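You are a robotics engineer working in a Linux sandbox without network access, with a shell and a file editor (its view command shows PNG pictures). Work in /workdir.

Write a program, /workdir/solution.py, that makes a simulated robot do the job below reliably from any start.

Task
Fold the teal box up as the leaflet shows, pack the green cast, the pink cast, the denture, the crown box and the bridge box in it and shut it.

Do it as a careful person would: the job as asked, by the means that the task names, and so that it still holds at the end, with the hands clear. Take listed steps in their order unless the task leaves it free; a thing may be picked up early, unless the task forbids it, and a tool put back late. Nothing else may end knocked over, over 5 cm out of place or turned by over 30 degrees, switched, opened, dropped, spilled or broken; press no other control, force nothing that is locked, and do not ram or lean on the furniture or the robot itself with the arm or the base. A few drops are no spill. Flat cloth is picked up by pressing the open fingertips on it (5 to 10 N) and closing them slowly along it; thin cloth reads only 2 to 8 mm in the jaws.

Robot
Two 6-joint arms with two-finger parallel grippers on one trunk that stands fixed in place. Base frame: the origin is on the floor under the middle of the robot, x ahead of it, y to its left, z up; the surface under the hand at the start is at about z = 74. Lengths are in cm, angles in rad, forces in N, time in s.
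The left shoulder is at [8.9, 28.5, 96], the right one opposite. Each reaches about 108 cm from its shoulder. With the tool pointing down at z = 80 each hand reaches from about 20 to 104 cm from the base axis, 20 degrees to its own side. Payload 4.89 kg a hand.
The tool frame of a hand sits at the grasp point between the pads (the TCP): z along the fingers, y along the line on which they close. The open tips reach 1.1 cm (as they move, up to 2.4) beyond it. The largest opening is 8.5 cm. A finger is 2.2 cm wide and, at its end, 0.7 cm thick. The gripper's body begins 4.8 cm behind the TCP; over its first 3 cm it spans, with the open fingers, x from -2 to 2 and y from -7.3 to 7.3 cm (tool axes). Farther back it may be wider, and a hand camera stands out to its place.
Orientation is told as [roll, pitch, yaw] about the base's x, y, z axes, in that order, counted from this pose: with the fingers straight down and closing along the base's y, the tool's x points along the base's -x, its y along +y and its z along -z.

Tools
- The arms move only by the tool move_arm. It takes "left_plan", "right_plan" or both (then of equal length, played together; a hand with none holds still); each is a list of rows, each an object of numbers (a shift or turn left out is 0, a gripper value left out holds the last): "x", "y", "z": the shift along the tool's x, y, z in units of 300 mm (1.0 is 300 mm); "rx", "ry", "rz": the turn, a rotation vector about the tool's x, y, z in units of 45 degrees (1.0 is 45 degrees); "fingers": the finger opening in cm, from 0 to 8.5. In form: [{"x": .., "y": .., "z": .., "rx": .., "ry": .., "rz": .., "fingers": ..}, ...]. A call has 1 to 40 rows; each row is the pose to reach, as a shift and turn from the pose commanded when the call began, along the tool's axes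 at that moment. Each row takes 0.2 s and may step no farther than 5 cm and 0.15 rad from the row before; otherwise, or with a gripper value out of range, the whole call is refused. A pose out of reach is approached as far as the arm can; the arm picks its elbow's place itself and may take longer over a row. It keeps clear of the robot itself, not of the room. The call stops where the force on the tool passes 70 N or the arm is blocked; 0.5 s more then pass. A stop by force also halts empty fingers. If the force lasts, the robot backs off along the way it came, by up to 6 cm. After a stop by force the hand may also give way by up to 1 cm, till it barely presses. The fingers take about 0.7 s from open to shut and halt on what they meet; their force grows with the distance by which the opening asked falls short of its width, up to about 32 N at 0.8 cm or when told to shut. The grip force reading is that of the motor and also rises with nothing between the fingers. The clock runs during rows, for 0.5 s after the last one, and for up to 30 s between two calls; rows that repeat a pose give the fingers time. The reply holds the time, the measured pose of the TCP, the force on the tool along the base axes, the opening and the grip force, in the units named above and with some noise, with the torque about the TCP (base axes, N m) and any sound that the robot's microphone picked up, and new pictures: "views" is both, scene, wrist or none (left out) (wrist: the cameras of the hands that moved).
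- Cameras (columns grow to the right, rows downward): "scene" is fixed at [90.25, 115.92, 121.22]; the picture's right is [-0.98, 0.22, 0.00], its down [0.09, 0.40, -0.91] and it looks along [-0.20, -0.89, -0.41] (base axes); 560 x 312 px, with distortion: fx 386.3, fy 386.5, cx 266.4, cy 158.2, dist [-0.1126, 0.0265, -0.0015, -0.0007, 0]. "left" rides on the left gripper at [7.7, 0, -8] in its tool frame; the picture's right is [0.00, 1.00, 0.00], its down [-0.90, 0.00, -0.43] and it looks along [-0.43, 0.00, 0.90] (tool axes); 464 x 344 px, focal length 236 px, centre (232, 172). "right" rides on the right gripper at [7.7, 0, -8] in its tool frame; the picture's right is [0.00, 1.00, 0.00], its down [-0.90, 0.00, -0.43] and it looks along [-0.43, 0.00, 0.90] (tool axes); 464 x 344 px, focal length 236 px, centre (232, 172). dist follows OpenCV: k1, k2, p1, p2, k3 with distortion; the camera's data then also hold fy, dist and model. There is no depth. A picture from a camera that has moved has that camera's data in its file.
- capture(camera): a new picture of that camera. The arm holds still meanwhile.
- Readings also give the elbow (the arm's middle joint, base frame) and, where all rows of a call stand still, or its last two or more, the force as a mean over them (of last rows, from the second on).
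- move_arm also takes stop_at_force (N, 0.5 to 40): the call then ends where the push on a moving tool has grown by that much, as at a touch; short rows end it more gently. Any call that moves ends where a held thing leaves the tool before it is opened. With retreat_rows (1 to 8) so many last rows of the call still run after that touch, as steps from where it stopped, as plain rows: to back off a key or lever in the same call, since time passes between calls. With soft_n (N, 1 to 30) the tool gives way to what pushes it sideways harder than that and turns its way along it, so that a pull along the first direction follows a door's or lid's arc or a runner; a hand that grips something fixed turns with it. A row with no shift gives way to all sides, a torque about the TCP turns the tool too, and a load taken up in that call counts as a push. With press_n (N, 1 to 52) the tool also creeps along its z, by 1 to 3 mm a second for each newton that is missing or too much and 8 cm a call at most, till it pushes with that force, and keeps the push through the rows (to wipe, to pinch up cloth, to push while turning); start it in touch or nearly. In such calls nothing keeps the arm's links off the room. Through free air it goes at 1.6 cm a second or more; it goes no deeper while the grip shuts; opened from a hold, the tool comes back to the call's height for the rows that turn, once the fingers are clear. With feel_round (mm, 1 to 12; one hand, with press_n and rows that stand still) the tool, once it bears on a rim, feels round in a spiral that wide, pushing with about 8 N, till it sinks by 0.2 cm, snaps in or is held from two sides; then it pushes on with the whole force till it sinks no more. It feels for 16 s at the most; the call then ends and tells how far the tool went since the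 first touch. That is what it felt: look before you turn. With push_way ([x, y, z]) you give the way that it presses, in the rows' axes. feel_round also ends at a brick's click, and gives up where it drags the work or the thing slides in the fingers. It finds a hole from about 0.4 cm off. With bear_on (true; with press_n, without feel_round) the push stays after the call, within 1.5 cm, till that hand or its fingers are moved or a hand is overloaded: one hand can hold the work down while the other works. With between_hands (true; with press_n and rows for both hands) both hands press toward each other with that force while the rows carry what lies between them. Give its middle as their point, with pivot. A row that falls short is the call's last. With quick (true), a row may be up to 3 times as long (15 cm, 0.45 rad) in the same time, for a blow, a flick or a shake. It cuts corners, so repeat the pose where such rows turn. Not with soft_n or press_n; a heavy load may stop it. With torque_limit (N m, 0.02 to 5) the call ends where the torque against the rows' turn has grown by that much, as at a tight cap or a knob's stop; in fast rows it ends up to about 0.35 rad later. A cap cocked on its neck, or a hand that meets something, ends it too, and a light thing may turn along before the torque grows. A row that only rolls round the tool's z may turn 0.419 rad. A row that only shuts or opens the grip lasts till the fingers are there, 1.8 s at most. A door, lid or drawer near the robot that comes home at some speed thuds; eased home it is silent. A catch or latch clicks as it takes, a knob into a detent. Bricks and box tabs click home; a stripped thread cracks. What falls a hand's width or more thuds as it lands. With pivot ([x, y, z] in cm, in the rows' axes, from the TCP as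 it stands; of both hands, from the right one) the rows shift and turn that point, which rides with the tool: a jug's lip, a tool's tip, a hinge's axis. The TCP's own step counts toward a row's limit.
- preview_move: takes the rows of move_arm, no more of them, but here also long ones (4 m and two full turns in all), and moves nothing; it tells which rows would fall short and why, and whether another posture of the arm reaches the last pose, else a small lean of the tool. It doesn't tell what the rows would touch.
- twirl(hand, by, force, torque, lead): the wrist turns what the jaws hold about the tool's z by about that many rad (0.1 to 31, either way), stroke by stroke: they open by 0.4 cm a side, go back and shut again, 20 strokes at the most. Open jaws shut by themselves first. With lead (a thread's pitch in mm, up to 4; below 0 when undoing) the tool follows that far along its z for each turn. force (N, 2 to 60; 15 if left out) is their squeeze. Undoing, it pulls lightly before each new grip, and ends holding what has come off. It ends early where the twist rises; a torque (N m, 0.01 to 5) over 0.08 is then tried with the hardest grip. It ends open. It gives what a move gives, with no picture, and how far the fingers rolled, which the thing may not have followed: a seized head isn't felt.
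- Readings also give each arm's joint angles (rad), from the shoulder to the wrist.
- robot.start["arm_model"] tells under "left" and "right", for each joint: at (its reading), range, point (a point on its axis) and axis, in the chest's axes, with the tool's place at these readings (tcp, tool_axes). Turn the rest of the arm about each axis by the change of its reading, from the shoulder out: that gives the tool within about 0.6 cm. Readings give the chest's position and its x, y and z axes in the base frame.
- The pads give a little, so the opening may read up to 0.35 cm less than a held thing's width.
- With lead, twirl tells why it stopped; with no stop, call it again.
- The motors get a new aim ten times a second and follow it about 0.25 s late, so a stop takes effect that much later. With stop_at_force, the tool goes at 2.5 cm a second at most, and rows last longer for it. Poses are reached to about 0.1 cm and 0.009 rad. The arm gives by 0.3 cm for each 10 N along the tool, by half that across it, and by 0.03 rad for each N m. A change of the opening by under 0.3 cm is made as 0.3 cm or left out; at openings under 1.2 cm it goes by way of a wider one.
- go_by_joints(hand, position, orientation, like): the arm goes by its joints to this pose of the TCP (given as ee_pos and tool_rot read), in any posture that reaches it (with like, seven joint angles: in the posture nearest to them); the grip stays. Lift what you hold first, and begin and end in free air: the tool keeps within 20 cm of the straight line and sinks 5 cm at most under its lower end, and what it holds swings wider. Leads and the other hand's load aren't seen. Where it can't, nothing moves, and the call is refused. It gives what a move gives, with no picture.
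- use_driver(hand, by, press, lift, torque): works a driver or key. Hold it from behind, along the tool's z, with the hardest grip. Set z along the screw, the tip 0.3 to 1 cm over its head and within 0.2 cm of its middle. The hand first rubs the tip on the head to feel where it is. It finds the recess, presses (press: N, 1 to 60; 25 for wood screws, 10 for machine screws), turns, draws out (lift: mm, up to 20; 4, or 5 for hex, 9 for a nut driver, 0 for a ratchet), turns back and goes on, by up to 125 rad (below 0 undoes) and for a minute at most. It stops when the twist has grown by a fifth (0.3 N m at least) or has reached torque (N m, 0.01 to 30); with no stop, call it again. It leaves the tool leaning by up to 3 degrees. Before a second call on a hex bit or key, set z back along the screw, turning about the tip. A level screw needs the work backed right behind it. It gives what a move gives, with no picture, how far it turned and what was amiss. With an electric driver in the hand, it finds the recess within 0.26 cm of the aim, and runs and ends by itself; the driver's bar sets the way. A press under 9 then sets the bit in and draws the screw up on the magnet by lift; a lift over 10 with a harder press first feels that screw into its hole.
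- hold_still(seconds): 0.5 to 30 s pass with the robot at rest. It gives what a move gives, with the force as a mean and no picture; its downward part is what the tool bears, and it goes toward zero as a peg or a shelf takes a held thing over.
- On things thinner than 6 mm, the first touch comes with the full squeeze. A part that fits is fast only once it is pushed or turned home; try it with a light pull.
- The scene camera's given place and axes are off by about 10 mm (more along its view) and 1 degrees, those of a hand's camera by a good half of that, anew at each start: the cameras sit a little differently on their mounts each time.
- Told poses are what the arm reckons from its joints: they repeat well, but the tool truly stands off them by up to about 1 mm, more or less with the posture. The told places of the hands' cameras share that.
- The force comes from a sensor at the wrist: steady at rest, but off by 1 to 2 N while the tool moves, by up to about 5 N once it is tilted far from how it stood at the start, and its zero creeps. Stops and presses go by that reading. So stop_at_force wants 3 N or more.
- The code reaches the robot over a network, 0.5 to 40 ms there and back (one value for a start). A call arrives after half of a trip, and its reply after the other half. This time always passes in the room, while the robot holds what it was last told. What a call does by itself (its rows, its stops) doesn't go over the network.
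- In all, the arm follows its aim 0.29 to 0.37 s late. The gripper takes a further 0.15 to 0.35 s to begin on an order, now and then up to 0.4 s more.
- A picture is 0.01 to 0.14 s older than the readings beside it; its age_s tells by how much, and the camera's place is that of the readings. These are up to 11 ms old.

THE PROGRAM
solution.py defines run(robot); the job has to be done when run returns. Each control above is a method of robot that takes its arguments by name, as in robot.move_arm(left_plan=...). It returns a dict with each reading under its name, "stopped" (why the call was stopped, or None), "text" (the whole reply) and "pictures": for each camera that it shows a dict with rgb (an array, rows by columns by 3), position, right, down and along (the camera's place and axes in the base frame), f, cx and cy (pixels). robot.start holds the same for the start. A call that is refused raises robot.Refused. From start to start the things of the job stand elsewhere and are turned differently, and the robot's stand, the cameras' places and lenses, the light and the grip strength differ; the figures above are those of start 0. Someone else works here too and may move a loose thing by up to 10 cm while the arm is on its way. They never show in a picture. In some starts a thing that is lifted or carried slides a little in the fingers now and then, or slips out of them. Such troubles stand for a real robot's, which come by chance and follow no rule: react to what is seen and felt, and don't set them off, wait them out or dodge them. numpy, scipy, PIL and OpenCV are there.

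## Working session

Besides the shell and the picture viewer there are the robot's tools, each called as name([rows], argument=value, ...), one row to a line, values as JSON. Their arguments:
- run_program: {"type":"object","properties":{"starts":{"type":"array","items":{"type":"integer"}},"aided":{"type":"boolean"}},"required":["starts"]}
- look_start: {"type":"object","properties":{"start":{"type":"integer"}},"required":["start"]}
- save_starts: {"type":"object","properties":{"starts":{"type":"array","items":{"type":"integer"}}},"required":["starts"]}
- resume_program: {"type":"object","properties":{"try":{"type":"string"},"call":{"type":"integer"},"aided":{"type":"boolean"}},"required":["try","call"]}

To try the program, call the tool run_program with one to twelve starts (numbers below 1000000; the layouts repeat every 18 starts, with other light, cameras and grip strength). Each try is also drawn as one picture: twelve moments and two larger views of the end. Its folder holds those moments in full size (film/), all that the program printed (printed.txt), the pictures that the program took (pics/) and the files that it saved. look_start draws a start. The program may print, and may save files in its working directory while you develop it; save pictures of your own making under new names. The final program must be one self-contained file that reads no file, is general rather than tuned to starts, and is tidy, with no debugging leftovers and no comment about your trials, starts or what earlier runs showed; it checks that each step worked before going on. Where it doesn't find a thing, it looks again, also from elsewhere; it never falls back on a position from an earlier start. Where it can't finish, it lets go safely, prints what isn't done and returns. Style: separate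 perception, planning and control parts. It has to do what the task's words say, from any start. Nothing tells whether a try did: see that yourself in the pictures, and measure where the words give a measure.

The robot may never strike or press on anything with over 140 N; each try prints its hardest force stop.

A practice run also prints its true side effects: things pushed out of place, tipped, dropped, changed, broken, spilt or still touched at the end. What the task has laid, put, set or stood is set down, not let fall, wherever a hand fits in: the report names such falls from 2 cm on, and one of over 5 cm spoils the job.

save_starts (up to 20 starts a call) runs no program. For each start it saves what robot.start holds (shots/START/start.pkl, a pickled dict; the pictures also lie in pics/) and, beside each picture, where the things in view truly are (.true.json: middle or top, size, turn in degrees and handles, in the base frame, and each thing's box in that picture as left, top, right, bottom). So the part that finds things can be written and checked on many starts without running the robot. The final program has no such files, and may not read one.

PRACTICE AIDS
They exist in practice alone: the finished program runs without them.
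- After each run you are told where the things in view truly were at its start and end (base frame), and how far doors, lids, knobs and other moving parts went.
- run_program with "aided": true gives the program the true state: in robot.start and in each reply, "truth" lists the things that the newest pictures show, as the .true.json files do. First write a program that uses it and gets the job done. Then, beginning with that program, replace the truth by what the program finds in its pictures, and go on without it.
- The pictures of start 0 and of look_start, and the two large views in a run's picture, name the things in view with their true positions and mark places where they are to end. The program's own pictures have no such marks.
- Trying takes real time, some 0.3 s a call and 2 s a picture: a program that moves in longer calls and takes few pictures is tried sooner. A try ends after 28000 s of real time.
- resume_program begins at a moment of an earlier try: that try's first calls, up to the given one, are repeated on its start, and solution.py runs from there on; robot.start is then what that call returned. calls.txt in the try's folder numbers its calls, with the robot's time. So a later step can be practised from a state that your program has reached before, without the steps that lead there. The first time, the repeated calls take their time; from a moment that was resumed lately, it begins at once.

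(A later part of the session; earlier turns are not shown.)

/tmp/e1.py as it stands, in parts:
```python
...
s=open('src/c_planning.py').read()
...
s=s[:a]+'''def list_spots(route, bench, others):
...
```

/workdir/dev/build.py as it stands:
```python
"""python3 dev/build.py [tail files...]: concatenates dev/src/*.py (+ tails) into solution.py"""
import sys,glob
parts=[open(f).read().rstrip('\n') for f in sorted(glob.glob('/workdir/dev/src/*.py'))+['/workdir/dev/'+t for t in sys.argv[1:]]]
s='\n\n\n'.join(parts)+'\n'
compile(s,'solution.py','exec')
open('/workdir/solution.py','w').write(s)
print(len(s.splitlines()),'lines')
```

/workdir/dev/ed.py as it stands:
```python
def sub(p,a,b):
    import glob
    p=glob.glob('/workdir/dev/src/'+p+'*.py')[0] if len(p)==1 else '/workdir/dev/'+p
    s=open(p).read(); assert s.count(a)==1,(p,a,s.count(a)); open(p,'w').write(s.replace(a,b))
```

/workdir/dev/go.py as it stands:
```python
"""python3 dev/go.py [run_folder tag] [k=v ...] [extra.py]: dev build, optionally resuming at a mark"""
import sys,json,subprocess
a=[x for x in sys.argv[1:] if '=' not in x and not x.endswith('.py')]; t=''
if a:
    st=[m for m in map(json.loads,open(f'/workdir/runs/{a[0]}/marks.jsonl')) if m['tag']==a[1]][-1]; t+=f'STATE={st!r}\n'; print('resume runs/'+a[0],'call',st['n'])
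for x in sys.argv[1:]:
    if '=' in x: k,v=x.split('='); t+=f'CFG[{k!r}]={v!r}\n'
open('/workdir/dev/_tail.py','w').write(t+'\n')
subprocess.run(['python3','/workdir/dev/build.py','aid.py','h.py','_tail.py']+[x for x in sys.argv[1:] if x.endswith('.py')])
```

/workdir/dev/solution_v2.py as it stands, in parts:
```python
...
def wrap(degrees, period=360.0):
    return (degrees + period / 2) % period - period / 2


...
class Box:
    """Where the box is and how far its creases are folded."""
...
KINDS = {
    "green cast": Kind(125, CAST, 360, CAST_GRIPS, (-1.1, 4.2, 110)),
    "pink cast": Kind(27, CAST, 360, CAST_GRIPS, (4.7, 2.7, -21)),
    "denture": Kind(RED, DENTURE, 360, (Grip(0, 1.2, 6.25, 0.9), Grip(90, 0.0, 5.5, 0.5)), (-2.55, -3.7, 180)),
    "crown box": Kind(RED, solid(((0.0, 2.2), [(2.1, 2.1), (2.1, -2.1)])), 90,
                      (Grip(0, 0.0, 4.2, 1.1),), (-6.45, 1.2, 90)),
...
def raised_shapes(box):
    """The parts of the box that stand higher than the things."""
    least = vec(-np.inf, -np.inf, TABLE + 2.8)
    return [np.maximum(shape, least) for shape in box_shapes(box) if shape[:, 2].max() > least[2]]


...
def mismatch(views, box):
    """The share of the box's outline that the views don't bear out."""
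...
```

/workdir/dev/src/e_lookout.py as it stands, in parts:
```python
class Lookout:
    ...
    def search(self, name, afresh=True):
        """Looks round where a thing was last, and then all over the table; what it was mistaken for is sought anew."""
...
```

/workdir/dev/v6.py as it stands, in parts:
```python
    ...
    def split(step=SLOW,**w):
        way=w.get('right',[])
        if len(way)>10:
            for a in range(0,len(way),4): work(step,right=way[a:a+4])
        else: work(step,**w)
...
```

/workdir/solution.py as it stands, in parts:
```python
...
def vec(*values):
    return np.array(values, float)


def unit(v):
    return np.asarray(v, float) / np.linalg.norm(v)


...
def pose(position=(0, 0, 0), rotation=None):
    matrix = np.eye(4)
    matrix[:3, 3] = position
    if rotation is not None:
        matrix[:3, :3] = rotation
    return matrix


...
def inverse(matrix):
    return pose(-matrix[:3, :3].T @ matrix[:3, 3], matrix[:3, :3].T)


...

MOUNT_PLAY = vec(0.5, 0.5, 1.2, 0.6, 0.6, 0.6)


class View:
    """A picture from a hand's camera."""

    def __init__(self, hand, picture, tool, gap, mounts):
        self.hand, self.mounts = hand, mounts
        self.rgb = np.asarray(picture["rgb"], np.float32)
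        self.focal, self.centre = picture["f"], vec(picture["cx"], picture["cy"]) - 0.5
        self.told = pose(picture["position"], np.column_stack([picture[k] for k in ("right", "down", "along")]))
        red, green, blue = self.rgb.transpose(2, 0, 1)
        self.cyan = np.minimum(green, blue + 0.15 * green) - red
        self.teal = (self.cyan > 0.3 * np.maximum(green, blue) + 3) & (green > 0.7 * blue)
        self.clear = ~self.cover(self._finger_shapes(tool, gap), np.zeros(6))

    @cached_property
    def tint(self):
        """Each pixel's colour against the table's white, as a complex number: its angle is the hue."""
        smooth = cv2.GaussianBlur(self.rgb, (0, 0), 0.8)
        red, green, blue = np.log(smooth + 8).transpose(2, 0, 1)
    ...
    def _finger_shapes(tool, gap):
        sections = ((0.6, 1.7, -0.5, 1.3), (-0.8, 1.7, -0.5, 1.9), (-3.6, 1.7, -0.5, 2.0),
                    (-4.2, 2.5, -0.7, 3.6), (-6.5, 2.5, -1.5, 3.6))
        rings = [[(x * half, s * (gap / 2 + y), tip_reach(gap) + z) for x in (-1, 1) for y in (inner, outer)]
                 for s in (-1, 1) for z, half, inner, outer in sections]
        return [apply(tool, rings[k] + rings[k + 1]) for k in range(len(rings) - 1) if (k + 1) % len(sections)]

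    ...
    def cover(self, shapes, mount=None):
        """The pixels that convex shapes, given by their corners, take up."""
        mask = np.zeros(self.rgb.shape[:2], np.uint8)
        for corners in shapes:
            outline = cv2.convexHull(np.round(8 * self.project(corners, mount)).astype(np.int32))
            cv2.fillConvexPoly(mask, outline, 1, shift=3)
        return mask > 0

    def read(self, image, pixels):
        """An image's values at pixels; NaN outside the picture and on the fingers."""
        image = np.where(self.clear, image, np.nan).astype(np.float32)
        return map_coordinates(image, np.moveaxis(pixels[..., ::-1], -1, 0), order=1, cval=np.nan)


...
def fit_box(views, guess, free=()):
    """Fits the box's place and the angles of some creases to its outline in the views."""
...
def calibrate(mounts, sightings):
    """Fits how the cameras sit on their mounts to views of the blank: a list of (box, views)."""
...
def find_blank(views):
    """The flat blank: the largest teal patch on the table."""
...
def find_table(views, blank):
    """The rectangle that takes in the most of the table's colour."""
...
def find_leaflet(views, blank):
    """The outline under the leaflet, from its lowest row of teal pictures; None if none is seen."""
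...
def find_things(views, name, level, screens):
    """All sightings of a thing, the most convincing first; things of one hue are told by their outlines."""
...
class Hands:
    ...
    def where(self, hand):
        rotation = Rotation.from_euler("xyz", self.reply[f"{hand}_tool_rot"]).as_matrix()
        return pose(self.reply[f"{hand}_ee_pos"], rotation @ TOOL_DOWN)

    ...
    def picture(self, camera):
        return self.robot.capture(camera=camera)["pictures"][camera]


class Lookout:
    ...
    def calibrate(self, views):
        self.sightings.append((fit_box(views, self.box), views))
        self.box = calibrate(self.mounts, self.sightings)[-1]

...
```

save_starts(starts=[340,341,342,343,344,345,346,347,348,349,350,351,352,353,354,355,356,357,358,359])

```text
shots/340: start.pkl, pics/000_scene.true.json, pics/000_right.true.json, pics/000_left.true.json
shots/341: start.pkl, pics/000_scene.true.json, pics/000_right.true.json, pics/000_left.true.json
shots/342: start.pkl, pics/000_scene.true.json, pics/000_right.true.json, pics/000_left.true.json
shots/343: start.pkl, pics/000_scene.true.json, pics/000_right.true.json, pics/000_left.true.json
shots/344: start.pkl, pics/000_scene.true.json, pics/000_right.true.json, pics/000_left.true.json
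shots/345: start.pkl, pics/000_scene.true.json, pics/000_right.true.json, pics/000_left.true.json
shots/346: start.pkl, pics/000_scene.true.json, pics/000_right.true.json, pics/000_left.true.json
shots/347: start.pkl, pics/000_scene.true.json, pics/000_right.true.json, pics/000_left.true.json
shots/348: start.pkl, pics/000_scene.true.json, pics/000_right.true.json, pics/000_left.true.json
shots/349: start.pkl, pics/000_scene.true.json, pics/000_right.true.json, pics/000_left.true.json
shots/350: start.pkl, pics/000_scene.true.json, pics/000_right.true.json, pics/000_left.true.json
shots/351: start.pkl, pics/000_scene.true.json, pics/000_right.true.json, pics/000_left.true.json
shots/352: start.pkl, pics/000_scene.true.json, pics/000_right.true.json, pics/000_left.true.json
shots/353: start.pkl, pics/000_scene.true.json, pics/000_right.true.json, pics/000_left.true.json
shots/354: start.pkl, pics/000_scene.true.json, pics/000_right.true.json, pics/000_left.true.json
shots/355: start.pkl, pics/000_scene.true.json, pics/000_right.true.json, pics/000_left.true.json
shots/356: start.pkl, pics/000_scene.true.json, pics/000_right.true.json, pics/000_left.true.json
shots/357: start.pkl, pics/000_scene.true.json, pics/000_right.true.json, pics/000_left.true.json
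shots/358: start.pkl, pics/000_scene.true.json, pics/000_right.true.json, pics/000_left.true.json
shots/359: start.pkl, pics/000_scene.true.json, pics/000_right.true.json, pics/000_left.true.json
```

```bash
cd /workdir && cat > dev/cams.py <<'E'
"""camera statistics over all saved start pictures"""
import glob,cv2,numpy as np,re,pickle
F={}
for f in glob.glob('/workdir/runs/*/pics/000_*.png')+glob.glob('/workdir/shots/*/pics/000_*.png'):
    m=re.search(r'(?:start|shots/)(\d+)/pics/000_(left|right)\.png',f)
    if m: F[(int(m[1]),m[2])]=f
rows=[]
for k,f in sorted(F.items()):
    im=cv2.imread(f)[...,::-1].astype(np.float32); s=cv2.GaussianBlur(im,(0,0),2); L=s.max(2)
    top=s[:200]; ok=(top.max(2)<245)&(top.min(2)>40); l=np.log(top[ok])
    rg,bg=np.median(l[:,0]-l[:,1]),np.median(l[:,2]-l[:,1])
    g=im[...,1]; noise=np.median(np.abs(cv2.Laplacian(g,cv2.CV_32F))[:200])
    sharp=np.percentile(np.abs(cv2.Laplacian(cv2.GaussianBlur(g,(0,0),1),cv2.CV_32F)),99.5)/np.percentile(g,90)
    rows.append((k,f,rg,bg,np.percentile(L,90),(im.max(2)>=254).mean(),noise,sharp))
pickle.dump(rows,open('/workdir/dev/cams.pkl','wb'))
A=np.array([r[2:] for r in rows]); print(len(rows),'cameras')
for i,n in enumerate(('r/g','b/g','light90','sat','noise','sharp')):
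    o=np.argsort(A[:,i]); print(n,np.round(np.percentile(A[:,i],[1,5,50,95,99]),2),'\n   lo',[(*rows[j][0],round(float(A[j,i]),2)) for j in o[:6]],'\n   hi',[(*rows[j][0],round(float(A[j,i]),2)) for j in o[::-1][:8]])
E
python3 dev/cams.py
```

```text
500 cameras
r/g [-0.06 -0.03  0.02  0.08  0.12] 
   lo [(345, 'right', -0.12), (311, 'left', -0.11), (300, 'left', -0.08), (286, 'left', -0.07), (230, 'left', -0.07), (262, 'left', -0.06)] 
   hi [(172, 'left', 0.44), (336, 'right', 0.19), (281, 'right', 0.15), (205, 'left', 0.13), (169, 'right', 0.13), (276, 'right', 0.12), (154, 'left', 0.11), (17, 'right', 0.1)]
b/g [-0.14 -0.1  -0.04  0.02  0.04] 
   lo [(172, 'left', -0.3), (217, 'left', -0.14), (343, 'left', -0.14), (273, 'left', -0.14), (291, 'left', -0.14), (281, 'right', -0.14)] 
   hi [(13, 'left', 0.05), (166, 'right', 0.05), (237, 'right', 0.04), (110, 'right', 0.04), (345, 'right', 0.04), (283, 'right', 0.04), (104, 'right', 0.03), (13, 'right', 0.03)]
light90 [142.82 158.87 193.88 234.19 252.12] 
   lo [(238, 'left', 127.03), (268, 'right', 128.05), (207, 'left', 138.72), (259, 'left', 140.77), (213, 'right', 141.27), (258, 'right', 142.84)] 
   hi [(172, 'left', 254.71), (106, 'left', 254.5), (279, 'left', 254.14), (287, 'left', 254.09), (0, 'left', 253.42), (333, 'left', 252.1), (152, 'right', 249.88), (342, 'left', 248.8)]
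sat [0.   0.   0.   0.04 0.11] 
   lo [(358, 'left', 0.0), (357, 'left', 0.0), (354, 'left', 0.0), (2, 'left', 0.0), (20, 'left', 0.0), (46, 'right', 0.0)] 
   hi [(172, 'left', 0.22), (279, 'left', 0.15), (106, 'left', 0.14), (287, 'left', 0.13), (0, 'left', 0.13), (333, 'left', 0.11), (167, 'left', 0.08), (342, 'left', 0.08)]
noise [2. 2. 3. 5. 5.] 
   lo [(356, 'right', 2.0), (0, 'right', 2.0), (354, 'left', 2.0), (1, 'right', 2.0), (2, 'left', 2.0), (20, 'right', 2.0)] 
   hi [(11, 'right', 6.0), (0, 'left', 5.0), (359, 'left', 5.0), (347, 'right', 5.0), (350, 'right', 5.0), (354, 'right', 5.0), (209, 'right', 5.0), (340, 'left', 5.0)]
sharp [0.09 0.1  0.15 0.19 0.21] 
   lo [(352, 'left', 0.08), (262, 'left', 0.08), (283, 'left', 0.09), (326, 'left', 0.09), (278, 'left', 0.09), (240, 'left', 0.09)] 
   hi [(112, 'right', 0.22), (307, 'left', 0.21), (357, 'right', 0.21), (11, 'left', 0.21), (244, 'right', 0.21), (222, 'right', 0.21), (124, 'right', 0.21), (253, 'right', 0.2)]
```

```bash
cd /workdir/dev && cp -r src src_old4 && python3 - <<'E'
exec(open('ed.py').read())
sub('b','''MOUNT_PLAY = vec(0.5, 0.5, 1.2, 0.6, 0.6, 0.6)

''','''MOUNT_PLAY = vec(0.5, 0.5, 1.2, 0.6, 0.6, 0.6)


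def without_cast(rgb, fingers):
    """A picture with its colour cast taken out; the black fingers tell roughly which colour is grey.

    A channel that is overexposed is taken to be the brightest one.
    """
    smooth = cv2.GaussianBlur(rgb, (0, 0), 2)[::2, ::2]
    colour = np.log((smooth + 8) / (smooth[..., 1:2] + 8))
    black = np.argsort(np.where(fingers[::2, ::2], smooth[..., 1], np.inf), axis=None)[:1000]
    near = np.linalg.norm(colour - np.median(colour.reshape(-1, 3)[black], axis=0), axis=2) < 0.2
    even = (rgb + 8) / np.exp(np.median(colour[near & (smooth.max(axis=2) < 245)], axis=0)) - 8
    return np.where(rgb < 253, even, even.max(axis=2, keepdims=True))

''')
sub('b','''        self.rgb = np.asarray(picture["rgb"], np.float32)
        self.focal,''','''        self.rgb = np.asarray(picture["rgb"], np.float32)
        self.focal,''')
sub('b','''        red, green, blue = self.rgb.transpose(2, 0, 1)
        self.cyan = np.minimum(green, blue + 0.15 * green) - red
        self.teal = (self.cyan > 0.3 * np.maximum(green, blue) + 3) & (green > 0.7 * blue)
        self.clear = ~self.cover(self._finger_shapes(tool, gap), np.zeros(6))
''','''        self.clear = ~self.cover(self._finger_shapes(tool, gap), np.zeros(6))
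        self.rgb = without_cast(self.rgb, ~self.clear)
        red, green, blue = self.rgb.transpose(2, 0, 1)
        self.cyan = np.minimum(green, blue + 0.15 * green) - red
        self.teal = (self.cyan > 0.3 * np.maximum(green, blue) + 3) & (green > 0.7 * blue)
''')
E
cd /workdir && python3 dev/build.py && cat > dev/off.py <<'E'
"""offline helpers: load a build, make Views from the pics of an unaided run"""
import importlib.util,sys,glob,os,json,cv2,numpy as np
def load(p='/workdir/solution.py'):
    s=importlib.util.spec_from_file_location('m'+str(abs(hash(p))),p); m=importlib.util.module_from_spec(s); sys.modules[s.name]=m; s.loader.exec_module(m); return m
def pics(run):
    return sorted((f for f in glob.glob(f'/workdir/runs/{run}/pics/*.png') if 'scene' not in f),key=lambda f:int(os.path.basename(f).split('_')[0]))
def view(S,f,mounts,gap=8.5):
    p=json.load(open(f[:-3]+'json')); p['rgb']=cv2.imread(f)[...,::-1]
    cam=S.pose(p['position'],np.column_stack([p[k] for k in('right','down','along')]))
    a=S.unit((-.4267,0,.9044)); local=S.pose(S.CAMERA_PLACE,np.column_stack([(0,1,0),np.cross(a,(0,1,0)),a]))
    return S.View('left' if 'left' in f else 'right',p,cam@S.inverse(local),gap,mounts)
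E
cat > dev/w4.py <<'E'
from off import *
S=load(); M={h:np.zeros(6) for h in S.SIDE}; P=pics('063_start172')[2:]; V=[view(S,f,M) for f in P]
b=S.find_blank(V[:6]); print(b); b=S.find_blank(V); b=S.calibrate(M,[(S.fit_box(V,b),V)])[-1]; print(b,M)
print(S.find_table(V[:8],b),S.find_leaflet(V,b))
for n in S.KINDS:
    for lab,W in(('first6',V[:6]),('left',[v for v in V if v.hand=='left'])):
        print(n,lab,[np.round([t.x,t.y,t.yaw,t.misfit],2).tolist() for t in S.find_things(W,n,S.TABLE,[])][:2])
L=[v for v in V if v.hand=='left'][:3]
cv2.imwrite('/workdir/v/a.png',np.vstack([np.hstack([v.rgb[...,::-1].clip(0,255) for v in L]),np.hstack([np.dstack([v.teal*255,(np.abs(v.tint)>.11)*200,(np.abs(v.tint)>.11)*~v.teal*255]) for v in L])]).astype(np.uint8))
E
cd dev && python3 w4.py
```

```text
2294 lines
Box(x=np.float64(76.98638911128903), y=np.float64(35.437950360288234), yaw=np.float64(-15.0), angles={})
Box(x=np.float64(75.92555257160552), y=np.float64(34.322805137333525), yaw=np.float64(-14.827148987160015), angles={}) {'left': array([-0.20592744, -0.17318679, -0.04527086,  0.06160196, -0.1773709 ,
       -0.74094776]), 'right': array([ 0.93883428,  0.11526257,  0.79534298,  0.13210022, -0.13776112,
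       -0.05593859])}
[[ 70.59233856 -42.94444275]
 [169.86123657  52.91841125]
 [120.5404892  103.991539  ]
 [ 21.27159691   8.12868118]] [[ 85.8434906   -8.04419327]
 [117.1739502   22.20023537]
 [103.63066864  36.2298317 ]
 [ 72.30020905   5.98540449]]
green cast first6 [[106.19, 68.47, 133.5, 0.52], [156.13, -27.71, 337.5, 0.68]]
green cast left [[105.97, 68.03, 135.0, 0.14], [124.32, -39.58, 249.0, 1.51]]
pink cast first6 [[107.93, 49.83, 177.0, 0.2], [135.59, 108.66, 22.5, 0.5]]
pink cast left [[106.93, 48.92, 184.5, 0.2], [133.13, 106.34, 120.0, 0.89]]
denture first6 [[67.14, -4.41, 282.0, 0.24], [141.02, 98.61, 346.5, 0.3]]
denture left [[67.19, -4.23, 279.0, 0.18], [141.02, 98.61, 346.5, 0.3]]
crown box first6 [[45.9, 8.77, 36.0, 0.14]]
crown box left [[45.98, 8.68, 34.5, 0.15]]
bridge box first6 [[52.92, 3.47, 96.0, 0.19], [137.58, 96.83, 117.0, 1.4]]
bridge box left [[52.94, 3.32, 96.0, 0.18], [137.58, 96.83, 117.0, 1.4]]
```

View /workdir/v/a.png

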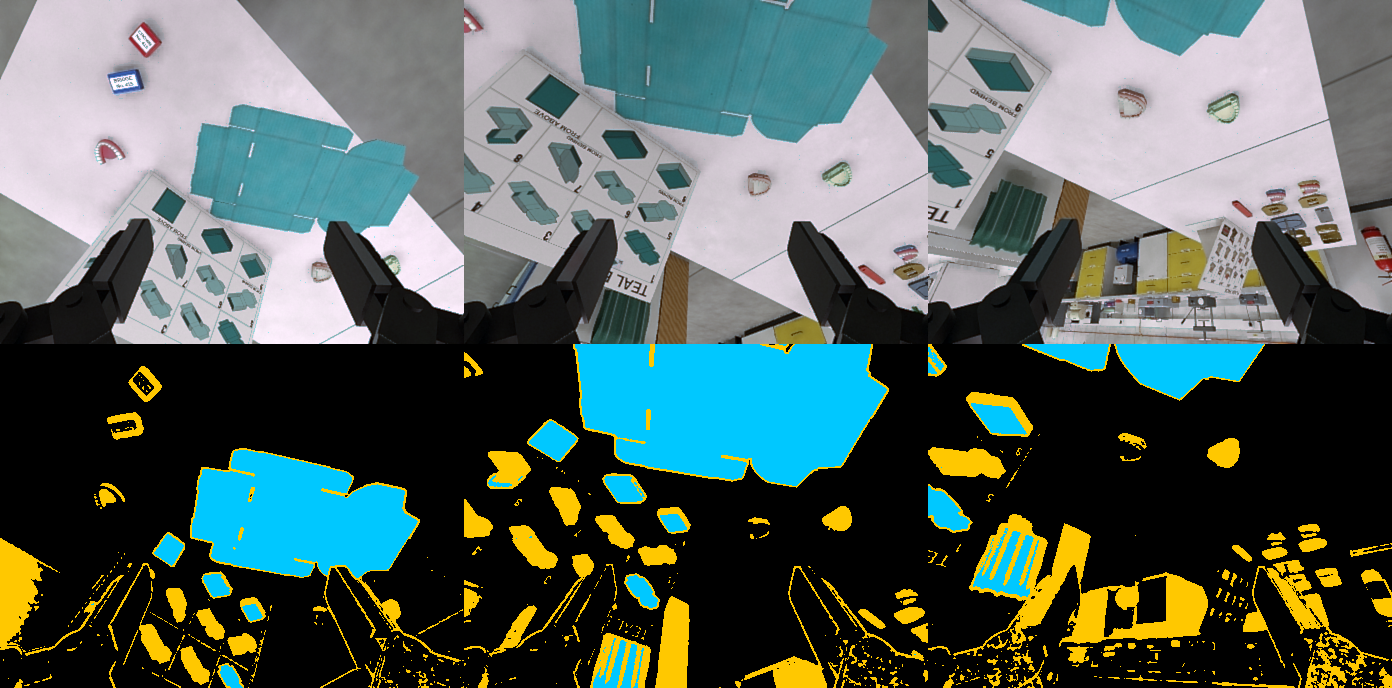

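```bash
cd /workdir/dev && cat > w10.py <<'E'
"""python3 dev/w10.py 'GLOB' old.py : single-view thing perception and box fit, old build vs new"""
from off import *
import pickle
from multiprocessing import Pool
B=[load(sys.argv[2]),load()]
def recs(d):
    with open(d+'/log.pkl','rb') as f:
        while True:
            try: yield pickle.load(f)
            except EOFError: return
def one(d):
    out=[]
    for r in recs(d):
        if r['tag']=='spot':
            h,p,tool,gap,T=r['views'][0]; t=T.get(r['name'])
            if not t: continue
            row=[]
            for S in B:
                v=S.View(h,p,tool,gap,r['mounts']); box=S.Box(**r['box']); lv=t['foot_top_z'][0]
                c=[x for x in S.find_things([v],r['name'],lv,S.raised_shapes(box)) if np.hypot(x.x-t['centre'][0],x.y-t['centre'][1])<3]
                row+=[np.hypot(c[0].x-t['centre'][0],c[0].y-t['centre'][1]),abs(S.wrap(c[0].yaw-t['yaw'],S.KINDS[r['name']].symmetry)),c[0].misfit] if c else [np.nan]*3
            out.append((r['name'],row))
        elif r['tag']=='look' and 'true' in r:
            row=[]; x,y,yaw,A=r['true']
            for S in B:
                V=[S.View(h,p,tool,gap,r['mounts']) for h,p,tool,gap,T in r['views']]
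                b=S.fit_box(V,S.Box(**r['box']),tuple(r['ranges'] or ()))
                row+=[np.hypot(b.x-x,b.y-y),abs(S.wrap(b.yaw-yaw)),S.mismatch(V,b)]
            out.append(('box',row))
    return out
if __name__=='__main__':
    with Pool(8) as P: R=sum(P.map(one,sorted(glob.glob('/workdir/runs/'+sys.argv[1]))),[])
    for n in [*B[0].KINDS,'box']:
        A=np.array([r for k,r in R if k==n]); print(f'{n:11}',len(A),'missed',np.isnan(A[:,[0,3]]).sum(0),'mean',np.round(np.nanmean(A,0),3),'max',np.round(np.nanmax(A,0),2))
E
OMP_NUM_THREADS=1 python3 w10.py '061_*' /workdir/dev/solution_v2.py; OMP_NUM_THREADS=1 python3 w10.py '057_*' /workdir/dev/solution_v2.py
```

```text
green cast  120 missed [0 0] mean [0.162 1.162 0.08  0.162 1.162 0.08 ] max [0.39 4.   0.13 0.39 4.   0.13]
pink cast   121 missed [0 0] mean [0.182 0.579 0.076 0.182 0.579 0.076] max [0.43 2.   0.12 0.43 2.   0.12]
denture     76 missed [0 0] mean [0.165 0.796 0.08  0.165 0.796 0.08 ] max [0.57 3.5  0.25 0.57 3.5  0.25]
crown box   64 missed [3 3] mean [0.225 0.984 0.15  0.225 0.984 0.15 ] max [0.71 4.5  0.33 0.71 4.5  0.33]
bridge box  50 missed [0 0] mean [0.123 0.76  0.103 0.123 0.76  0.103] max [0.42 1.5  0.16 0.42 1.5  0.16]
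box         157 missed [0 0] mean [0.1   0.081 0.014 0.099 0.081 0.013] max [0.22 0.56 0.06 0.22 0.55 0.06]
green cast  137 missed [0 0] mean [0.16  1.201 0.079 0.16  1.201 0.079] max [0.45 4.   0.13 0.45 4.   0.13]
pink cast   127 missed [0 0] mean [0.192 0.673 0.074 0.192 0.673 0.074] max [0.52 2.   0.13 0.52 2.   0.13]
denture     84 missed [1 1] mean [0.153 0.771 0.078 0.151 0.753 0.076] max [0.95 3.   0.34 0.95 3.   0.34]
crown box   57 missed [5 5] mean [0.213 1.135 0.147 0.213 1.135 0.147] max [0.6  4.5  0.33 0.6  4.5  0.33]
bridge box  50 missed [0 0] mean [0.106 0.76  0.1   0.106 0.76  0.1  ] max [0.28 2.   0.13 0.28 2.   0.13]
box         157 missed [0 0] mean [0.1   0.1   0.015 0.098 0.1   0.014] max [0.25 0.41 0.06 0.23 0.36 0.06]
```

```bash
cd /workdir && python3 dev/go.py
```

```text
2443 lines
```

run_program(starts=[172,336,281,345,311,279,287,333,238,268,352,262], aided=true)

```text
start 172: the program ran to its end; ended at 1545 s after 768 calls; force stops 0; side effects: none; picture: runs/072_start172/film.png
truly, at the start (base frame, cm): teal box middle [76.0, 34.3, 74.1], turned -15.0 degrees; green cast middle [106.1, 68.1, 75.3], turned 134.0 degrees; teal box inside top [76.0, 34.5, 74.3], turned -15.0 degrees; pink cast middle [107.3, 48.9, 75.3], turned -176.0 degrees; denture middle [67.4, -4.4, 75.0], turned -79.0 degrees; crown box middle [46.0, 8.7, 75.1], turned 37.0 degrees; bridge box middle [53.0, 3.4, 75.1], turned 97.0 degrees; teal box left side middle [64.0, 37.5, 74.1], turned to 0.0 degrees (shut 90.0, open 0.0); teal box left back ear middle [66.7, 47.9, 74.1], turned to 0.0 degrees (shut 90.0, open 0.0); teal box left front ear middle [61.3, 27.1, 74.1], turned to -0.0 degrees (shut 90.0, open 0.0); teal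 box left lid wing middle [70.6, 58.1, 74.1], turned to 0.0 degrees (shut 90.0, open 0.0); teal box back wall middle [78.8, 44.9, 74.1], turned to -0.0 degrees (shut 90.0, open 0.0); teal box inner wall middle [71.6, 17.8, 74.1], turned to -0.0 degrees (shut 90.0, open 0.0); teal box front wall middle [73.2, 23.7, 74.1], turned to -0.0 degrees (shut 90.0, open 0.0); teal box wall top middle [72.4, 20.8, 74.1], turned to -0.0 degrees (shut 90.0, open 0.0)
truly, at the end (base frame, cm): teal box left lid wing middle [48.2, 21.9, 77.7], turned to 88.2 degrees (shut 90.0, open 0.0); teal box right lid wing middle [57.4, 5.9, 77.7], turned to 88.2 degrees (shut 90.0, open 0.0); teal box left side middle [47.7, 22.1, 76.9], turned to 90.2 degrees (shut 90.0, open 0.0); teal box right side middle [57.3, 5.4, 76.9], turned to 90.2 degrees (shut 90.0, open 0.0); teal box lid middle [53.1, 14.1, 79.8], turned to 91.1 degrees (shut 90.0, open 0.0); teal box wall top middle [45.7, 9.8, 79.7], turned to 89.5 degrees (shut 90.0, open 0.0); teal box back wall middle [59.7, 17.9, 76.9], turned to 87.6 degrees (shut 90.0, open 0.0); teal box lid flap middle [46.4, 10.2, 77.7], turned to 88.4 degrees (shut 90.0, open 0.0); teal box inner wall middle [46.0, 10.0, 76.9], turned to 89.8 degrees (shut 90.0, open 0.0); teal box front wall middle [45.4, 9.7, 76.9], turned to 89.5 degrees (shut 90.0, open 0.0); leaflet middle [94.7, 12.2, 87.3], turned -134.0 degrees
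truly, parts that move: teal box left side turns from 90 (shut) to 0 (open) degrees: 0 at the start, 0 to 156.5 on the way, 90.2 at the end; teal box left back ear turns from 90 (shut) to 0 (open) degrees: 0 at the start, -64.1 to 147.2 on the way, 89.5 at the end; teal box left front ear turns from 90 (shut) to 0 (open) degrees: -0 at the start, -64.2 to 143.4 on the way, 89.6 at the end; teal box left lid wing turns from 90 (shut) to 0 (open) degrees: 0 at the start, 0 to 120.1 on the way, 88.2 at the end; teal box back wall turns from 90 (shut) to 0 (open) degrees: -0 at the start, -0 to 90.4 on the way, 87.6 at the end; teal box inner wall turns from 90 (shut) to 0 (open) degrees: -0 at the start, -0 to 108.8 on the way, 89.8 at the end; teal box front wall turns from 90 (shut) to 0 (open) degrees: -0 at the start, -0 to 90.8 on the way, 89.5 at the end; teal box wall top turns from 90 (shut) to 0 (open) degrees: -0 at the start, -0 to 98.5 on the way, 89.5 at the end

start 336: the program ran to its end; ended at 895 s after 411 calls; force stops 0; side effects: none; picture: runs/072_start336/film.png
truly, at the start (base frame, cm): teal box middle [75.7, 22.2, 74.1], turned -31.0 degrees; green cast middle [107.9, 60.7, 75.3], turned -25.0 degrees; teal box inside top [75.8, 22.4, 74.3], turned -31.0 degrees; pink cast middle [97.4, 54.1, 75.3], turned -103.0 degrees; denture middle [66.9, -14.9, 75.0], turned 86.0 degrees; crown box middle [56.1, -1.1, 75.1], turned -161.0 degrees; bridge box middle [53.3, 10.8, 75.1], turned 155.0 degrees; teal box inner wall middle [66.8, 7.7, 74.1], turned to -0.0 degrees (shut 90.0, open 0.0); teal box left back ear middle [70.7, 37.9, 74.1], turned to 0.0 degrees (shut 90.0, open 0.0); teal box wall top middle [68.4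, 10.3, 74.1], turned to -0.0 degrees (shut 90.0, open 0.0); teal box left lid wing middle [77.3, 46.6, 74.1], turned to 0.0 degrees (shut 90.0, open 0.0); teal box front wall middle [70.0, 12.9, 74.1], turned to -0.0 degrees (shut 90.0, open 0.0); teal box left side middle [65.1, 28.7, 74.1], turned to 0.0 degrees (shut 90.0, open 0.0); teal box left front ear middle [59.5, 19.5, 74.1], turned to -0.0 degrees (shut 90.0, open 0.0); teal box right front ear middle [80.7, 6.6, 74.1], turned to -0.0 degrees (shut 90.0, open 0.0); teal box back wall middle [81.4, 31.6, 74.1], turned to -0.0 degrees (shut 90.0, open 0.0)
truly, at the end (base frame, cm): teal box left lid wing middle [48.3, 7.4, 77.7], turned to 88.1 degrees (shut 90.0, open 0.0); teal box right lid wing middle [60.1, -6.9, 77.7], turned to 88.1 degrees (shut 90.0, open 0.0); teal box left side middle [47.8, 7.5, 76.9], turned to 89.9 degrees (shut 90.0, open 0.0); teal box right side middle [60.1, -7.4, 76.9], turned to 90.0 degrees (shut 90.0, open 0.0); teal box lid middle [54.5, 0.5, 79.8], turned to 90.9 degrees (shut 90.0, open 0.0); teal box wall top middle [47.9, -5.0, 79.6], turned to 91.1 degrees (shut 90.0, open 0.0); teal box back wall middle [60.3, 5.3, 76.9], turned to 87.6 degrees (shut 90.0, open 0.0); teal box inner wall middle [48.2, -4.7, 76.9], turned to 88.2 degrees (shut 90.0, open 0.0); teal box front wall middle [47.7, -5.2, 76.9], turned to 89.5 degrees (shut 90.0, open 0.0)
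truly, parts that move: teal box inner wall turns from 90 (shut) to 0 (open) degrees: -0 at the start, -0 to 108.8 on the way, 88.2 at the end; teal box left back ear turns from 90 (shut) to 0 (open) degrees: 0 at the start, -65.4 to 147.9 on the way, 89.5 at the end; teal box wall top turns from 90 (shut) to 0 (open) degrees: -0 at the start, -0 to 98.4 on the way, 91.1 at the end; teal box left lid wing turns from 90 (shut) to 0 (open) degrees: 0 at the start, 0 to 118.4 on the way, 88.1 at the end; teal box front wall turns from 90 (shut) to 0 (open) degrees: -0 at the start, -0 to 90.7 on the way, 89.5 at the end; teal box left side turns from 90 (shut) to 0 (open) degrees: 0 at the start, 0 to 157 on the way, 89.9 at the end; teal box left front ear turns from 90 (shut) to 0 (open) degrees: -0 at the start, -65.5 to 144.3 on the way, 89.6 at the end; teal box right front ear turns from 90 (shut) to 0 (open) degrees: -0 at the start, -66.5 to 143.4 on the way, 89.6 at the end

start 281: the program ran to its end; ended at 922 s after 433 calls; force stops 0; side effects: none; picture: runs/072_start281/film.png
truly, at the start (base frame, cm): teal box middle [81.5, 23.2, 74.1], turned 166.0 degrees; green cast middle [103.4, 56.0, 75.3], turned 142.0 degrees; teal box inside top [81.4, 23.1, 74.3], turned 166.0 degrees; pink cast middle [111.1, 39.9, 75.3], turned 161.0 degrees; denture middle [55.7, -3.1, 75.0], turned -20.0 degrees; crown box middle [48.5, 7.5, 75.1], turned -144.0 degrees; bridge box middle [58.4, 11.7, 75.1], turned 37.0 degrees; teal box right lid wing middle [65.1, 5.1, 74.1], turned to 0.0 degrees (shut 90.0, open 0.0); teal box lid flap middle [73.7, -7.1, 74.1], turned to 0.0 degrees (shut 90.0, open 0.0); teal box right side middle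 [69.5, 26.3, 74.1], turned to 0.0 degrees (shut 90.0, open 0.0); teal box right front ear middle [72.2, 36.7, 74.1], turned to -0.0 degrees (shut 90.0, open 0.0); teal box lid middle [76.1, 2.6, 74.1], turned to 0.0 degrees (shut 90.0, open 0.0); teal box right back ear middle [66.8, 15.9, 74.1], turned to 0.0 degrees (shut 90.0, open 0.0); teal box back wall middle [78.7, 12.6, 74.1], turned to -0.0 degrees (shut 90.0, open 0.0); teal box left lid wing middle [87.0, -0.6, 74.1], turned to 0.0 degrees (shut 90.0, open 0.0)
truly, at the end (base frame, cm): teal box left lid wing middle [48.9, 8.3, 77.7], turned to 88.2 degrees (shut 90.0, open 0.0); teal box right lid wing middle [60.2, -6.4, 77.7], turned to 88.2 degrees (shut 90.0, open 0.0); teal box left side middle [48.4, 8.4, 76.9], turned to 90.1 degrees (shut 90.0, open 0.0); teal box right side middle [60.1, -6.9, 76.9], turned to 90.1 degrees (shut 90.0, open 0.0); teal box lid middle [54.9, 1.2, 79.8], turned to 91.4 degrees (shut 90.0, open 0.0); teal box wall top middle [48.0, -4.0, 79.6], turned to 91.4 degrees (shut 90.0, open 0.0); teal box back wall middle [60.9, 5.8, 76.9], turned to 87.6 degrees (shut 90.0, open 0.0); teal box inner wall middle [48.3, -3.8, 76.9], turned to 87.8 degrees (shut 90.0, open 0.0); teal box front wall middle [47.8, -4.2, 76.9], turned to 89.5 degrees (shut 90.0, open 0.0)
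truly, parts that move: teal box right lid wing turns from 90 (shut) to 0 (open) degrees: 0 at the start, -1 to 110.1 on the way, 88.2 at the end; teal box lid flap turns from 90 (shut) to 0 (open) degrees: 0 at the start, 0 to 108.7 on the way, 88.2 at the end; teal box right side turns from 90 (shut) to 0 (open) degrees: 0 at the start, 0 to 157.8 on the way, 90.1 at the end; teal box right front ear turns from 90 (shut) to 0 (open) degrees: -0 at the start, -68.4 to 143.7 on the way, 89.6 at the end; teal box lid turns from 90 (shut) to 0 (open) degrees: 0 at the start, -0.1 to 91.4 on the way, 91.4 at the end; teal box right back ear turns from 90 (shut) to 0 (open) degrees: 0 at the start, -68.3 to 146.5 on the way, 89.5 at the end; teal box back wall turns from 90 (shut) to 0 (open) degrees: -0 at the start, -0 to 90.4 on the way, 87.6 at the end; teal box left lid wing turns from 90 (shut) to 0 (open) degrees: 0 at the start, 0 to 118.9 on the way, 88.2 at the end

start 345: the program ran to its end; ended at 903 s after 422 calls; force stops 0; side effects: none; picture: runs/072_start345/film.png
truly, at the start (base frame, cm): teal box middle [78.9, 26.2, 74.1], turned -40.0 degrees; green cast middle [110.9, 46.4, 75.3], turned 27.0 degrees; teal box inside top [79.0, 26.3, 74.3], turned -40.0 degrees; pink cast middle [104.7, 57.2, 75.3], turned -163.0 degrees; denture middle [59.4, -16.8, 75.0], turned 34.0 degrees; crown box middle [47.0, -1.3, 75.1], turned -102.0 degrees; bridge box middle [51.7, 16.2, 75.1], turned -173.0 degrees; teal box left back ear middle [76.2, 42.4, 74.1], turned to 0.0 degrees (shut 90.0, open 0.0); teal box left side middle [69.3, 34.1, 74.1], turned to 0.0 degrees (shut 90.0, open 0.0); teal box inner wall middle [68.0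, 13.0, 74.1], turned to -0.0 degrees (shut 90.0, open 0.0); teal box left front ear middle [62.5, 25.8, 74.1], turned to -0.0 degrees (shut 90.0, open 0.0); teal box wall top middle [69.9, 15.4, 74.1], turned to -0.0 degrees (shut 90.0, open 0.0); teal box left lid wing middle [84.0, 50.1, 74.1], turned to 0.0 degrees (shut 90.0, open 0.0); teal box right front ear middle [81.6, 10.0, 74.1], turned to -0.0 degrees (shut 90.0, open 0.0); teal box back wall middle [85.8, 34.6, 74.1], turned to -0.0 degrees (shut 90.0, open 0.0); teal box front wall middle [71.9, 17.7, 74.1], turned to -0.0 degrees (shut 90.0, open 0.0)
truly, at the end (base frame, cm): teal box left lid wing middle [49.1, 7.1, 77.8], turned to 88.2 degrees (shut 90.0, open 0.0); teal box right lid wing middle [59.2, -8.5, 77.8], turned to 88.1 degrees (shut 90.0, open 0.0); teal box left side middle [48.6, 7.2, 76.9], turned to 90.0 degrees (shut 90.0, open 0.0); teal box right side middle [59.1, -9.0, 76.9], turned to 90.0 degrees (shut 90.0, open 0.0); teal box lid middle [54.5, -0.5, 79.9], turned to 90.6 degrees (shut 90.0, open 0.0); teal box wall top middle [47.3, -5.2, 79.6], turned to 91.8 degrees (shut 90.0, open 0.0); teal box back wall middle [60.8, 3.6, 76.9], turned to 87.5 degrees (shut 90.0, open 0.0); teal box lid flap middle [48.0, -4.7, 77.8], turned to 88.9 degrees (shut 90.0, open 0.0); teal box inner wall middle [47.6, -5.0, 76.9], turned to 87.4 degrees (shut 90.0, open 0.0); teal box front wall middle [47.0, -5.3, 76.9], turned to 89.5 degrees (shut 90.0, open 0.0); leaflet middle [94.2, -1.7, 87.3], turned -139.0 degrees
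truly, parts that move: teal box left back ear turns from 90 (shut) to 0 (open) degrees: 0 at the start, -65.9 to 147.4 on the way, 89.5 at the end; teal box left side turns from 90 (shut) to 0 (open) degrees: 0 at the start, 0 to 157.1 on the way, 90 at the end; teal box inner wall turns from 90 (shut) to 0 (open) degrees: -0 at the start, -0 to 108.7 on the way, 87.4 at the end; teal box left front ear turns from 90 (shut) to 0 (open) degrees: -0 at the start, -66 to 143.8 on the way, 89.6 at the end; teal box wall top turns from 90 (shut) to 0 (open) degrees: -0 at the start, -0 to 98.4 on the way, 91.8 at the end; teal box left lid wing turns from 90 (shut) to 0 (open) degrees: 0 at the start, 0 to 119.3 on the way, 88.2 at the end; teal box right front ear turns from 90 (shut) to 0 (open) degrees: -0 at the start, -63.2 to 144.5 on the way, 89.6 at the end; teal box back wall turns from 90 (shut) to 0 (open) degrees: -0 at the start, -0 to 90.4 on the way, 87.5 at the end

start 311: the program ran to its end; ended at 883 s after 403 calls; force stops 0; side effects: none; picture: runs/072_start311/film.png
truly, at the start (base frame, cm): teal box middle [75.3, 18.6, 74.1], turned -29.0 degrees; green cast middle [103.9, 54.7, 75.3], turned -34.0 degrees; teal box inside top [75.4, 18.7, 74.3], turned -29.0 degrees; pink cast middle [107.3, 44.4, 75.3], turned -143.0 degrees; denture middle [69.1, -11.9, 75.0], turned -35.0 degrees; crown box middle [52.7, 10.1, 75.1], turned -156.0 degrees; bridge box middle [50.0, -2.8, 75.1], turned -149.0 degrees; teal box inner wall middle [66.9, 3.7, 74.1], turned to -0.0 degrees (shut 90.0, open 0.0); teal box wall top middle [68.4, 6.4, 74.1], turned to -0.0 degrees (shut 90.0, open 0.0); teal box front wall middle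 [69.9, 9.0, 74.1], turned to -0.0 degrees (shut 90.0, open 0.0); teal box left front ear middle [59.2, 15.3, 74.1], turned to -0.0 degrees (shut 90.0, open 0.0); teal box right front ear middle [80.8, 3.1, 74.1], turned to -0.0 degrees (shut 90.0, open 0.0); teal box left side middle [64.5, 24.7, 74.1], turned to 0.0 degrees (shut 90.0, open 0.0); teal box left back ear middle [69.8, 34.0, 74.1], turned to 0.0 degrees (shut 90.0, open 0.0); teal box right side middle [86.1, 12.4, 74.1], turned to 0.0 degrees (shut 90.0, open 0.0); teal box left lid wing middle [76.1, 43.0, 74.1], turned to 0.0 degrees (shut 90.0, open 0.0)
truly, at the end (base frame, cm): teal box left lid wing middle [49.5, 8.2, 77.8], turned to 88.2 degrees (shut 90.0, open 0.0); teal box right lid wing middle [60.1, -7.1, 77.8], turned to 88.2 degrees (shut 90.0, open 0.0); teal box left side middle [49.1, 8.3, 76.9], turned to 90.0 degrees (shut 90.0, open 0.0); teal box right side middle [60.0, -7.6, 76.9], turned to 90.0 degrees (shut 90.0, open 0.0); teal box lid middle [55.1, 0.8, 79.9], turned to 90.7 degrees (shut 90.0, open 0.0); teal box wall top middle [48.1, -4.1, 79.6], turned to 90.8 degrees (shut 90.0, open 0.0); teal box back wall middle [61.3, 5.1, 76.9], turned to 87.6 degrees (shut 90.0, open 0.0); teal box inner wall middle [48.4, -3.9, 76.9], turned to 88.4 degrees (shut 90.0, open 0.0); teal box front wall middle [47.8, -4.3, 76.9], turned to 89.5 degrees (shut 90.0, open 0.0)
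truly, parts that move: teal box inner wall turns from 90 (shut) to 0 (open) degrees: -0 at the start, -0 to 108.8 on the way, 88.4 at the end; teal box wall top turns from 90 (shut) to 0 (open) degrees: -0 at the start, -0 to 98.3 on the way, 90.8 at the end; teal box front wall turns from 90 (shut) to 0 (open) degrees: -0 at the start, -0 to 90.7 on the way, 89.5 at the end; teal box left front ear turns from 90 (shut) to 0 (open) degrees: -0 at the start, -64.2 to 143.8 on the way, 89.6 at the end; teal box right front ear turns from 90 (shut) to 0 (open) degrees: -0 at the start, -65.5 to 145.4 on the way, 89.6 at the end; teal box left side turns from 90 (shut) to 0 (open) degrees: 0 at the start, 0 to 156.6 on the way, 90 at the end; teal box left back ear turns from 90 (shut) to 0 (open) degrees: 0 at the start, -64.2 to 146.8 on the way, 89.5 at the end; teal box right side turns from 90 (shut) to 0 (open) degrees: 0 at the start, 0 to 157 on the way, 90 at the end

start 279: the program ran to its end; ended at 842 s after 392 calls; force stops 0; side effects: none; picture: runs/072_start279/film.png
truly, at the start (base frame, cm): teal box middle [70.4, 24.1, 74.1], turned -35.0 degrees; green cast middle [97.1, 59.7, 75.3], turned -35.0 degrees; teal box inside top [70.5, 24.2, 74.3], turned -35.0 degrees; pink cast middle [112.1, 47.7, 75.3], turned 89.0 degrees; denture middle [50.1, 0.2, 75.0], turned -6.0 degrees; crown box middle [41.9, 4.0, 75.1], turned 147.0 degrees; bridge box middle [64.2, -2.4, 75.1], turned -61.0 degrees; teal box inner wall middle [60.6, 10.1, 74.1], turned to -0.0 degrees (shut 90.0, open 0.0); teal box wall top middle [62.4, 12.6, 74.1], turned to -0.0 degrees (shut 90.0, open 0.0); teal box front wall middle [64.2, 15.1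, 74.1], turned to -0.0 degrees (shut 90.0, open 0.0); teal box right front ear middle [74.4, 8.1, 74.1], turned to -0.0 degrees (shut 90.0, open 0.0); teal box left side middle [60.3, 31.2, 74.1], turned to 0.0 degrees (shut 90.0, open 0.0); teal box left back ear middle [66.5, 40.0, 74.1], turned to 0.0 degrees (shut 90.0, open 0.0); teal box left front ear middle [54.1, 22.4, 74.1], turned to -0.0 degrees (shut 90.0, open 0.0); teal box left lid wing middle [73.6, 48.3, 74.1], turned to 0.0 degrees (shut 90.0, open 0.0); teal box right side middle [80.6, 16.9, 74.1], turned to 0.0 degrees (shut 90.0, open 0.0)
truly, at the end (base frame, cm): teal box left lid wing middle [48.0, 12.7, 77.7], turned to 88.2 degrees (shut 90.0, open 0.0); teal box right lid wing middle [57.1, -3.4, 77.7], turned to 88.1 degrees (shut 90.0, open 0.0); teal box left side middle [47.5, 12.9, 76.9], turned to 90.0 degrees (shut 90.0, open 0.0); teal box right side middle [57.1, -3.9, 76.9], turned to 89.9 degrees (shut 90.0, open 0.0); teal box lid middle [52.9, 4.8, 79.8], turned to 91.0 degrees (shut 90.0, open 0.0); teal box wall top middle [45.5, 0.6, 79.6], turned to 90.8 degrees (shut 90.0, open 0.0); teal box back wall middle [59.5, 8.6, 76.9], turned to 87.6 degrees (shut 90.0, open 0.0); teal box lid flap middle [46.2, 1.0, 77.7], turned to 88.6 degrees (shut 90.0, open 0.0); teal box inner wall middle [45.8, 0.8, 76.9], turned to 88.4 degrees (shut 90.0, open 0.0); teal box front wall middle [45.2, 0.4, 76.9], turned to 89.5 degrees (shut 90.0, open 0.0); leaflet middle [97.0, -2.1, 87.3], turned -145.0 degrees
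truly, parts that move: teal box inner wall turns from 90 (shut) to 0 (open) degrees: -0 at the start, -0 to 109.1 on the way, 88.4 at the end; teal box wall top turns from 90 (shut) to 0 (open) degrees: -0 at the start, -0 to 98.4 on the way, 90.8 at the end; teal box front wall turns from 90 (shut) to 0 (open) degrees: -0 at the start, -0 to 90.8 on the way, 89.5 at the end; teal box right front ear turns from 90 (shut) to 0 (open) degrees: -0 at the start, -67.1 to 143.7 on the way, 89.6 at the end; teal box left side turns from 90 (shut) to 0 (open) degrees: 0 at the start, 0 to 156 on the way, 90 at the end; teal box left back ear turns from 90 (shut) to 0 (open) degrees: 0 at the start, -62.4 to 148.2 on the way, 89.5 at the end; teal box left front ear turns from 90 (shut) to 0 (open) degrees: -0 at the start, -62.4 to 144.9 on the way, 89.6 at the end; teal box left lid wing turns from 90 (shut) to 0 (open) degrees: 0 at the start, 0 to 118.8 on the way, 88.2 at the end

start 287: the program ran to its end; ended at 894 s after 415 calls; force stops 0; side effects: none; picture: runs/072_start287/film.png
truly, at the start (base frame, cm): teal box middle [73.7, 22.9, 74.1], turned -52.0 degrees; green cast middle [109.3, 46.8, 75.3], turned 143.0 degrees; teal box inside top [73.8, 23.0, 74.3], turned -52.0 degrees; pink cast middle [103.7, 59.0, 75.3], turned 59.0 degrees; denture middle [81.2, -5.6, 75.0], turned 127.0 degrees; crown box middle [60.1, -1.5, 75.1], turned 179.0 degrees; bridge box middle [43.8, 5.4, 75.1], turned 80.0 degrees; teal box left side middle [66.0, 32.6, 74.1], turned to 0.0 degrees (shut 90.0, open 0.0); teal box left front ear middle [57.6, 26.0, 74.1], turned to -0.0 degrees (shut 90.0, open 0.0); teal box left back ear middle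 [74.5, 39.2, 74.1], turned to 0.0 degrees (shut 90.0, open 0.0); teal box right front ear middle [72.8, 6.5, 74.1], turned to -0.0 degrees (shut 90.0, open 0.0); teal box inner wall middle [60.2, 12.4, 74.1], turned to -0.0 degrees (shut 90.0, open 0.0); teal box wall top middle [62.6, 14.2, 74.1], turned to -0.0 degrees (shut 90.0, open 0.0); teal box front wall middle [65.1, 16.1, 74.1], turned to -0.0 degrees (shut 90.0, open 0.0); teal box back wall middle [82.3, 29.6, 74.1], turned to -0.0 degrees (shut 90.0, open 0.0); teal box left lid wing middle [83.8, 45.1, 74.1], turned to 0.0 degrees (shut 90.0, open 0.0)
truly, at the end (base frame, cm): teal box left lid wing middle [48.9, 7.7, 77.7], turned to 88.2 degrees (shut 90.0, open 0.0); teal box right lid wing middle [59.8, -7.3, 77.7], turned to 88.1 degrees (shut 90.0, open 0.0); teal box left side middle [48.4, 7.8, 76.9], turned to 90.0 degrees (shut 90.0, open 0.0); teal box right side middle [59.7, -7.8, 76.9], turned to 90.0 degrees (shut 90.0, open 0.0); teal box lid middle [54.7, 0.5, 79.8], turned to 90.9 degrees (shut 90.0, open 0.0); teal box wall top middle [47.7, -4.6, 79.6], turned to 90.6 degrees (shut 90.0, open 0.0); teal box back wall middle [60.8, 4.9, 76.9], turned to 87.6 degrees (shut 90.0, open 0.0); teal box lid flap middle [48.4, -4.1, 77.7], turned to 88.6 degrees (shut 90.0, open 0.0); teal box inner wall middle [48.0, -4.4, 76.9], turned to 88.6 degrees (shut 90.0, open 0.0); teal box front wall middle [47.4, -4.8, 76.9], turned to 89.5 degrees (shut 90.0, open 0.0)
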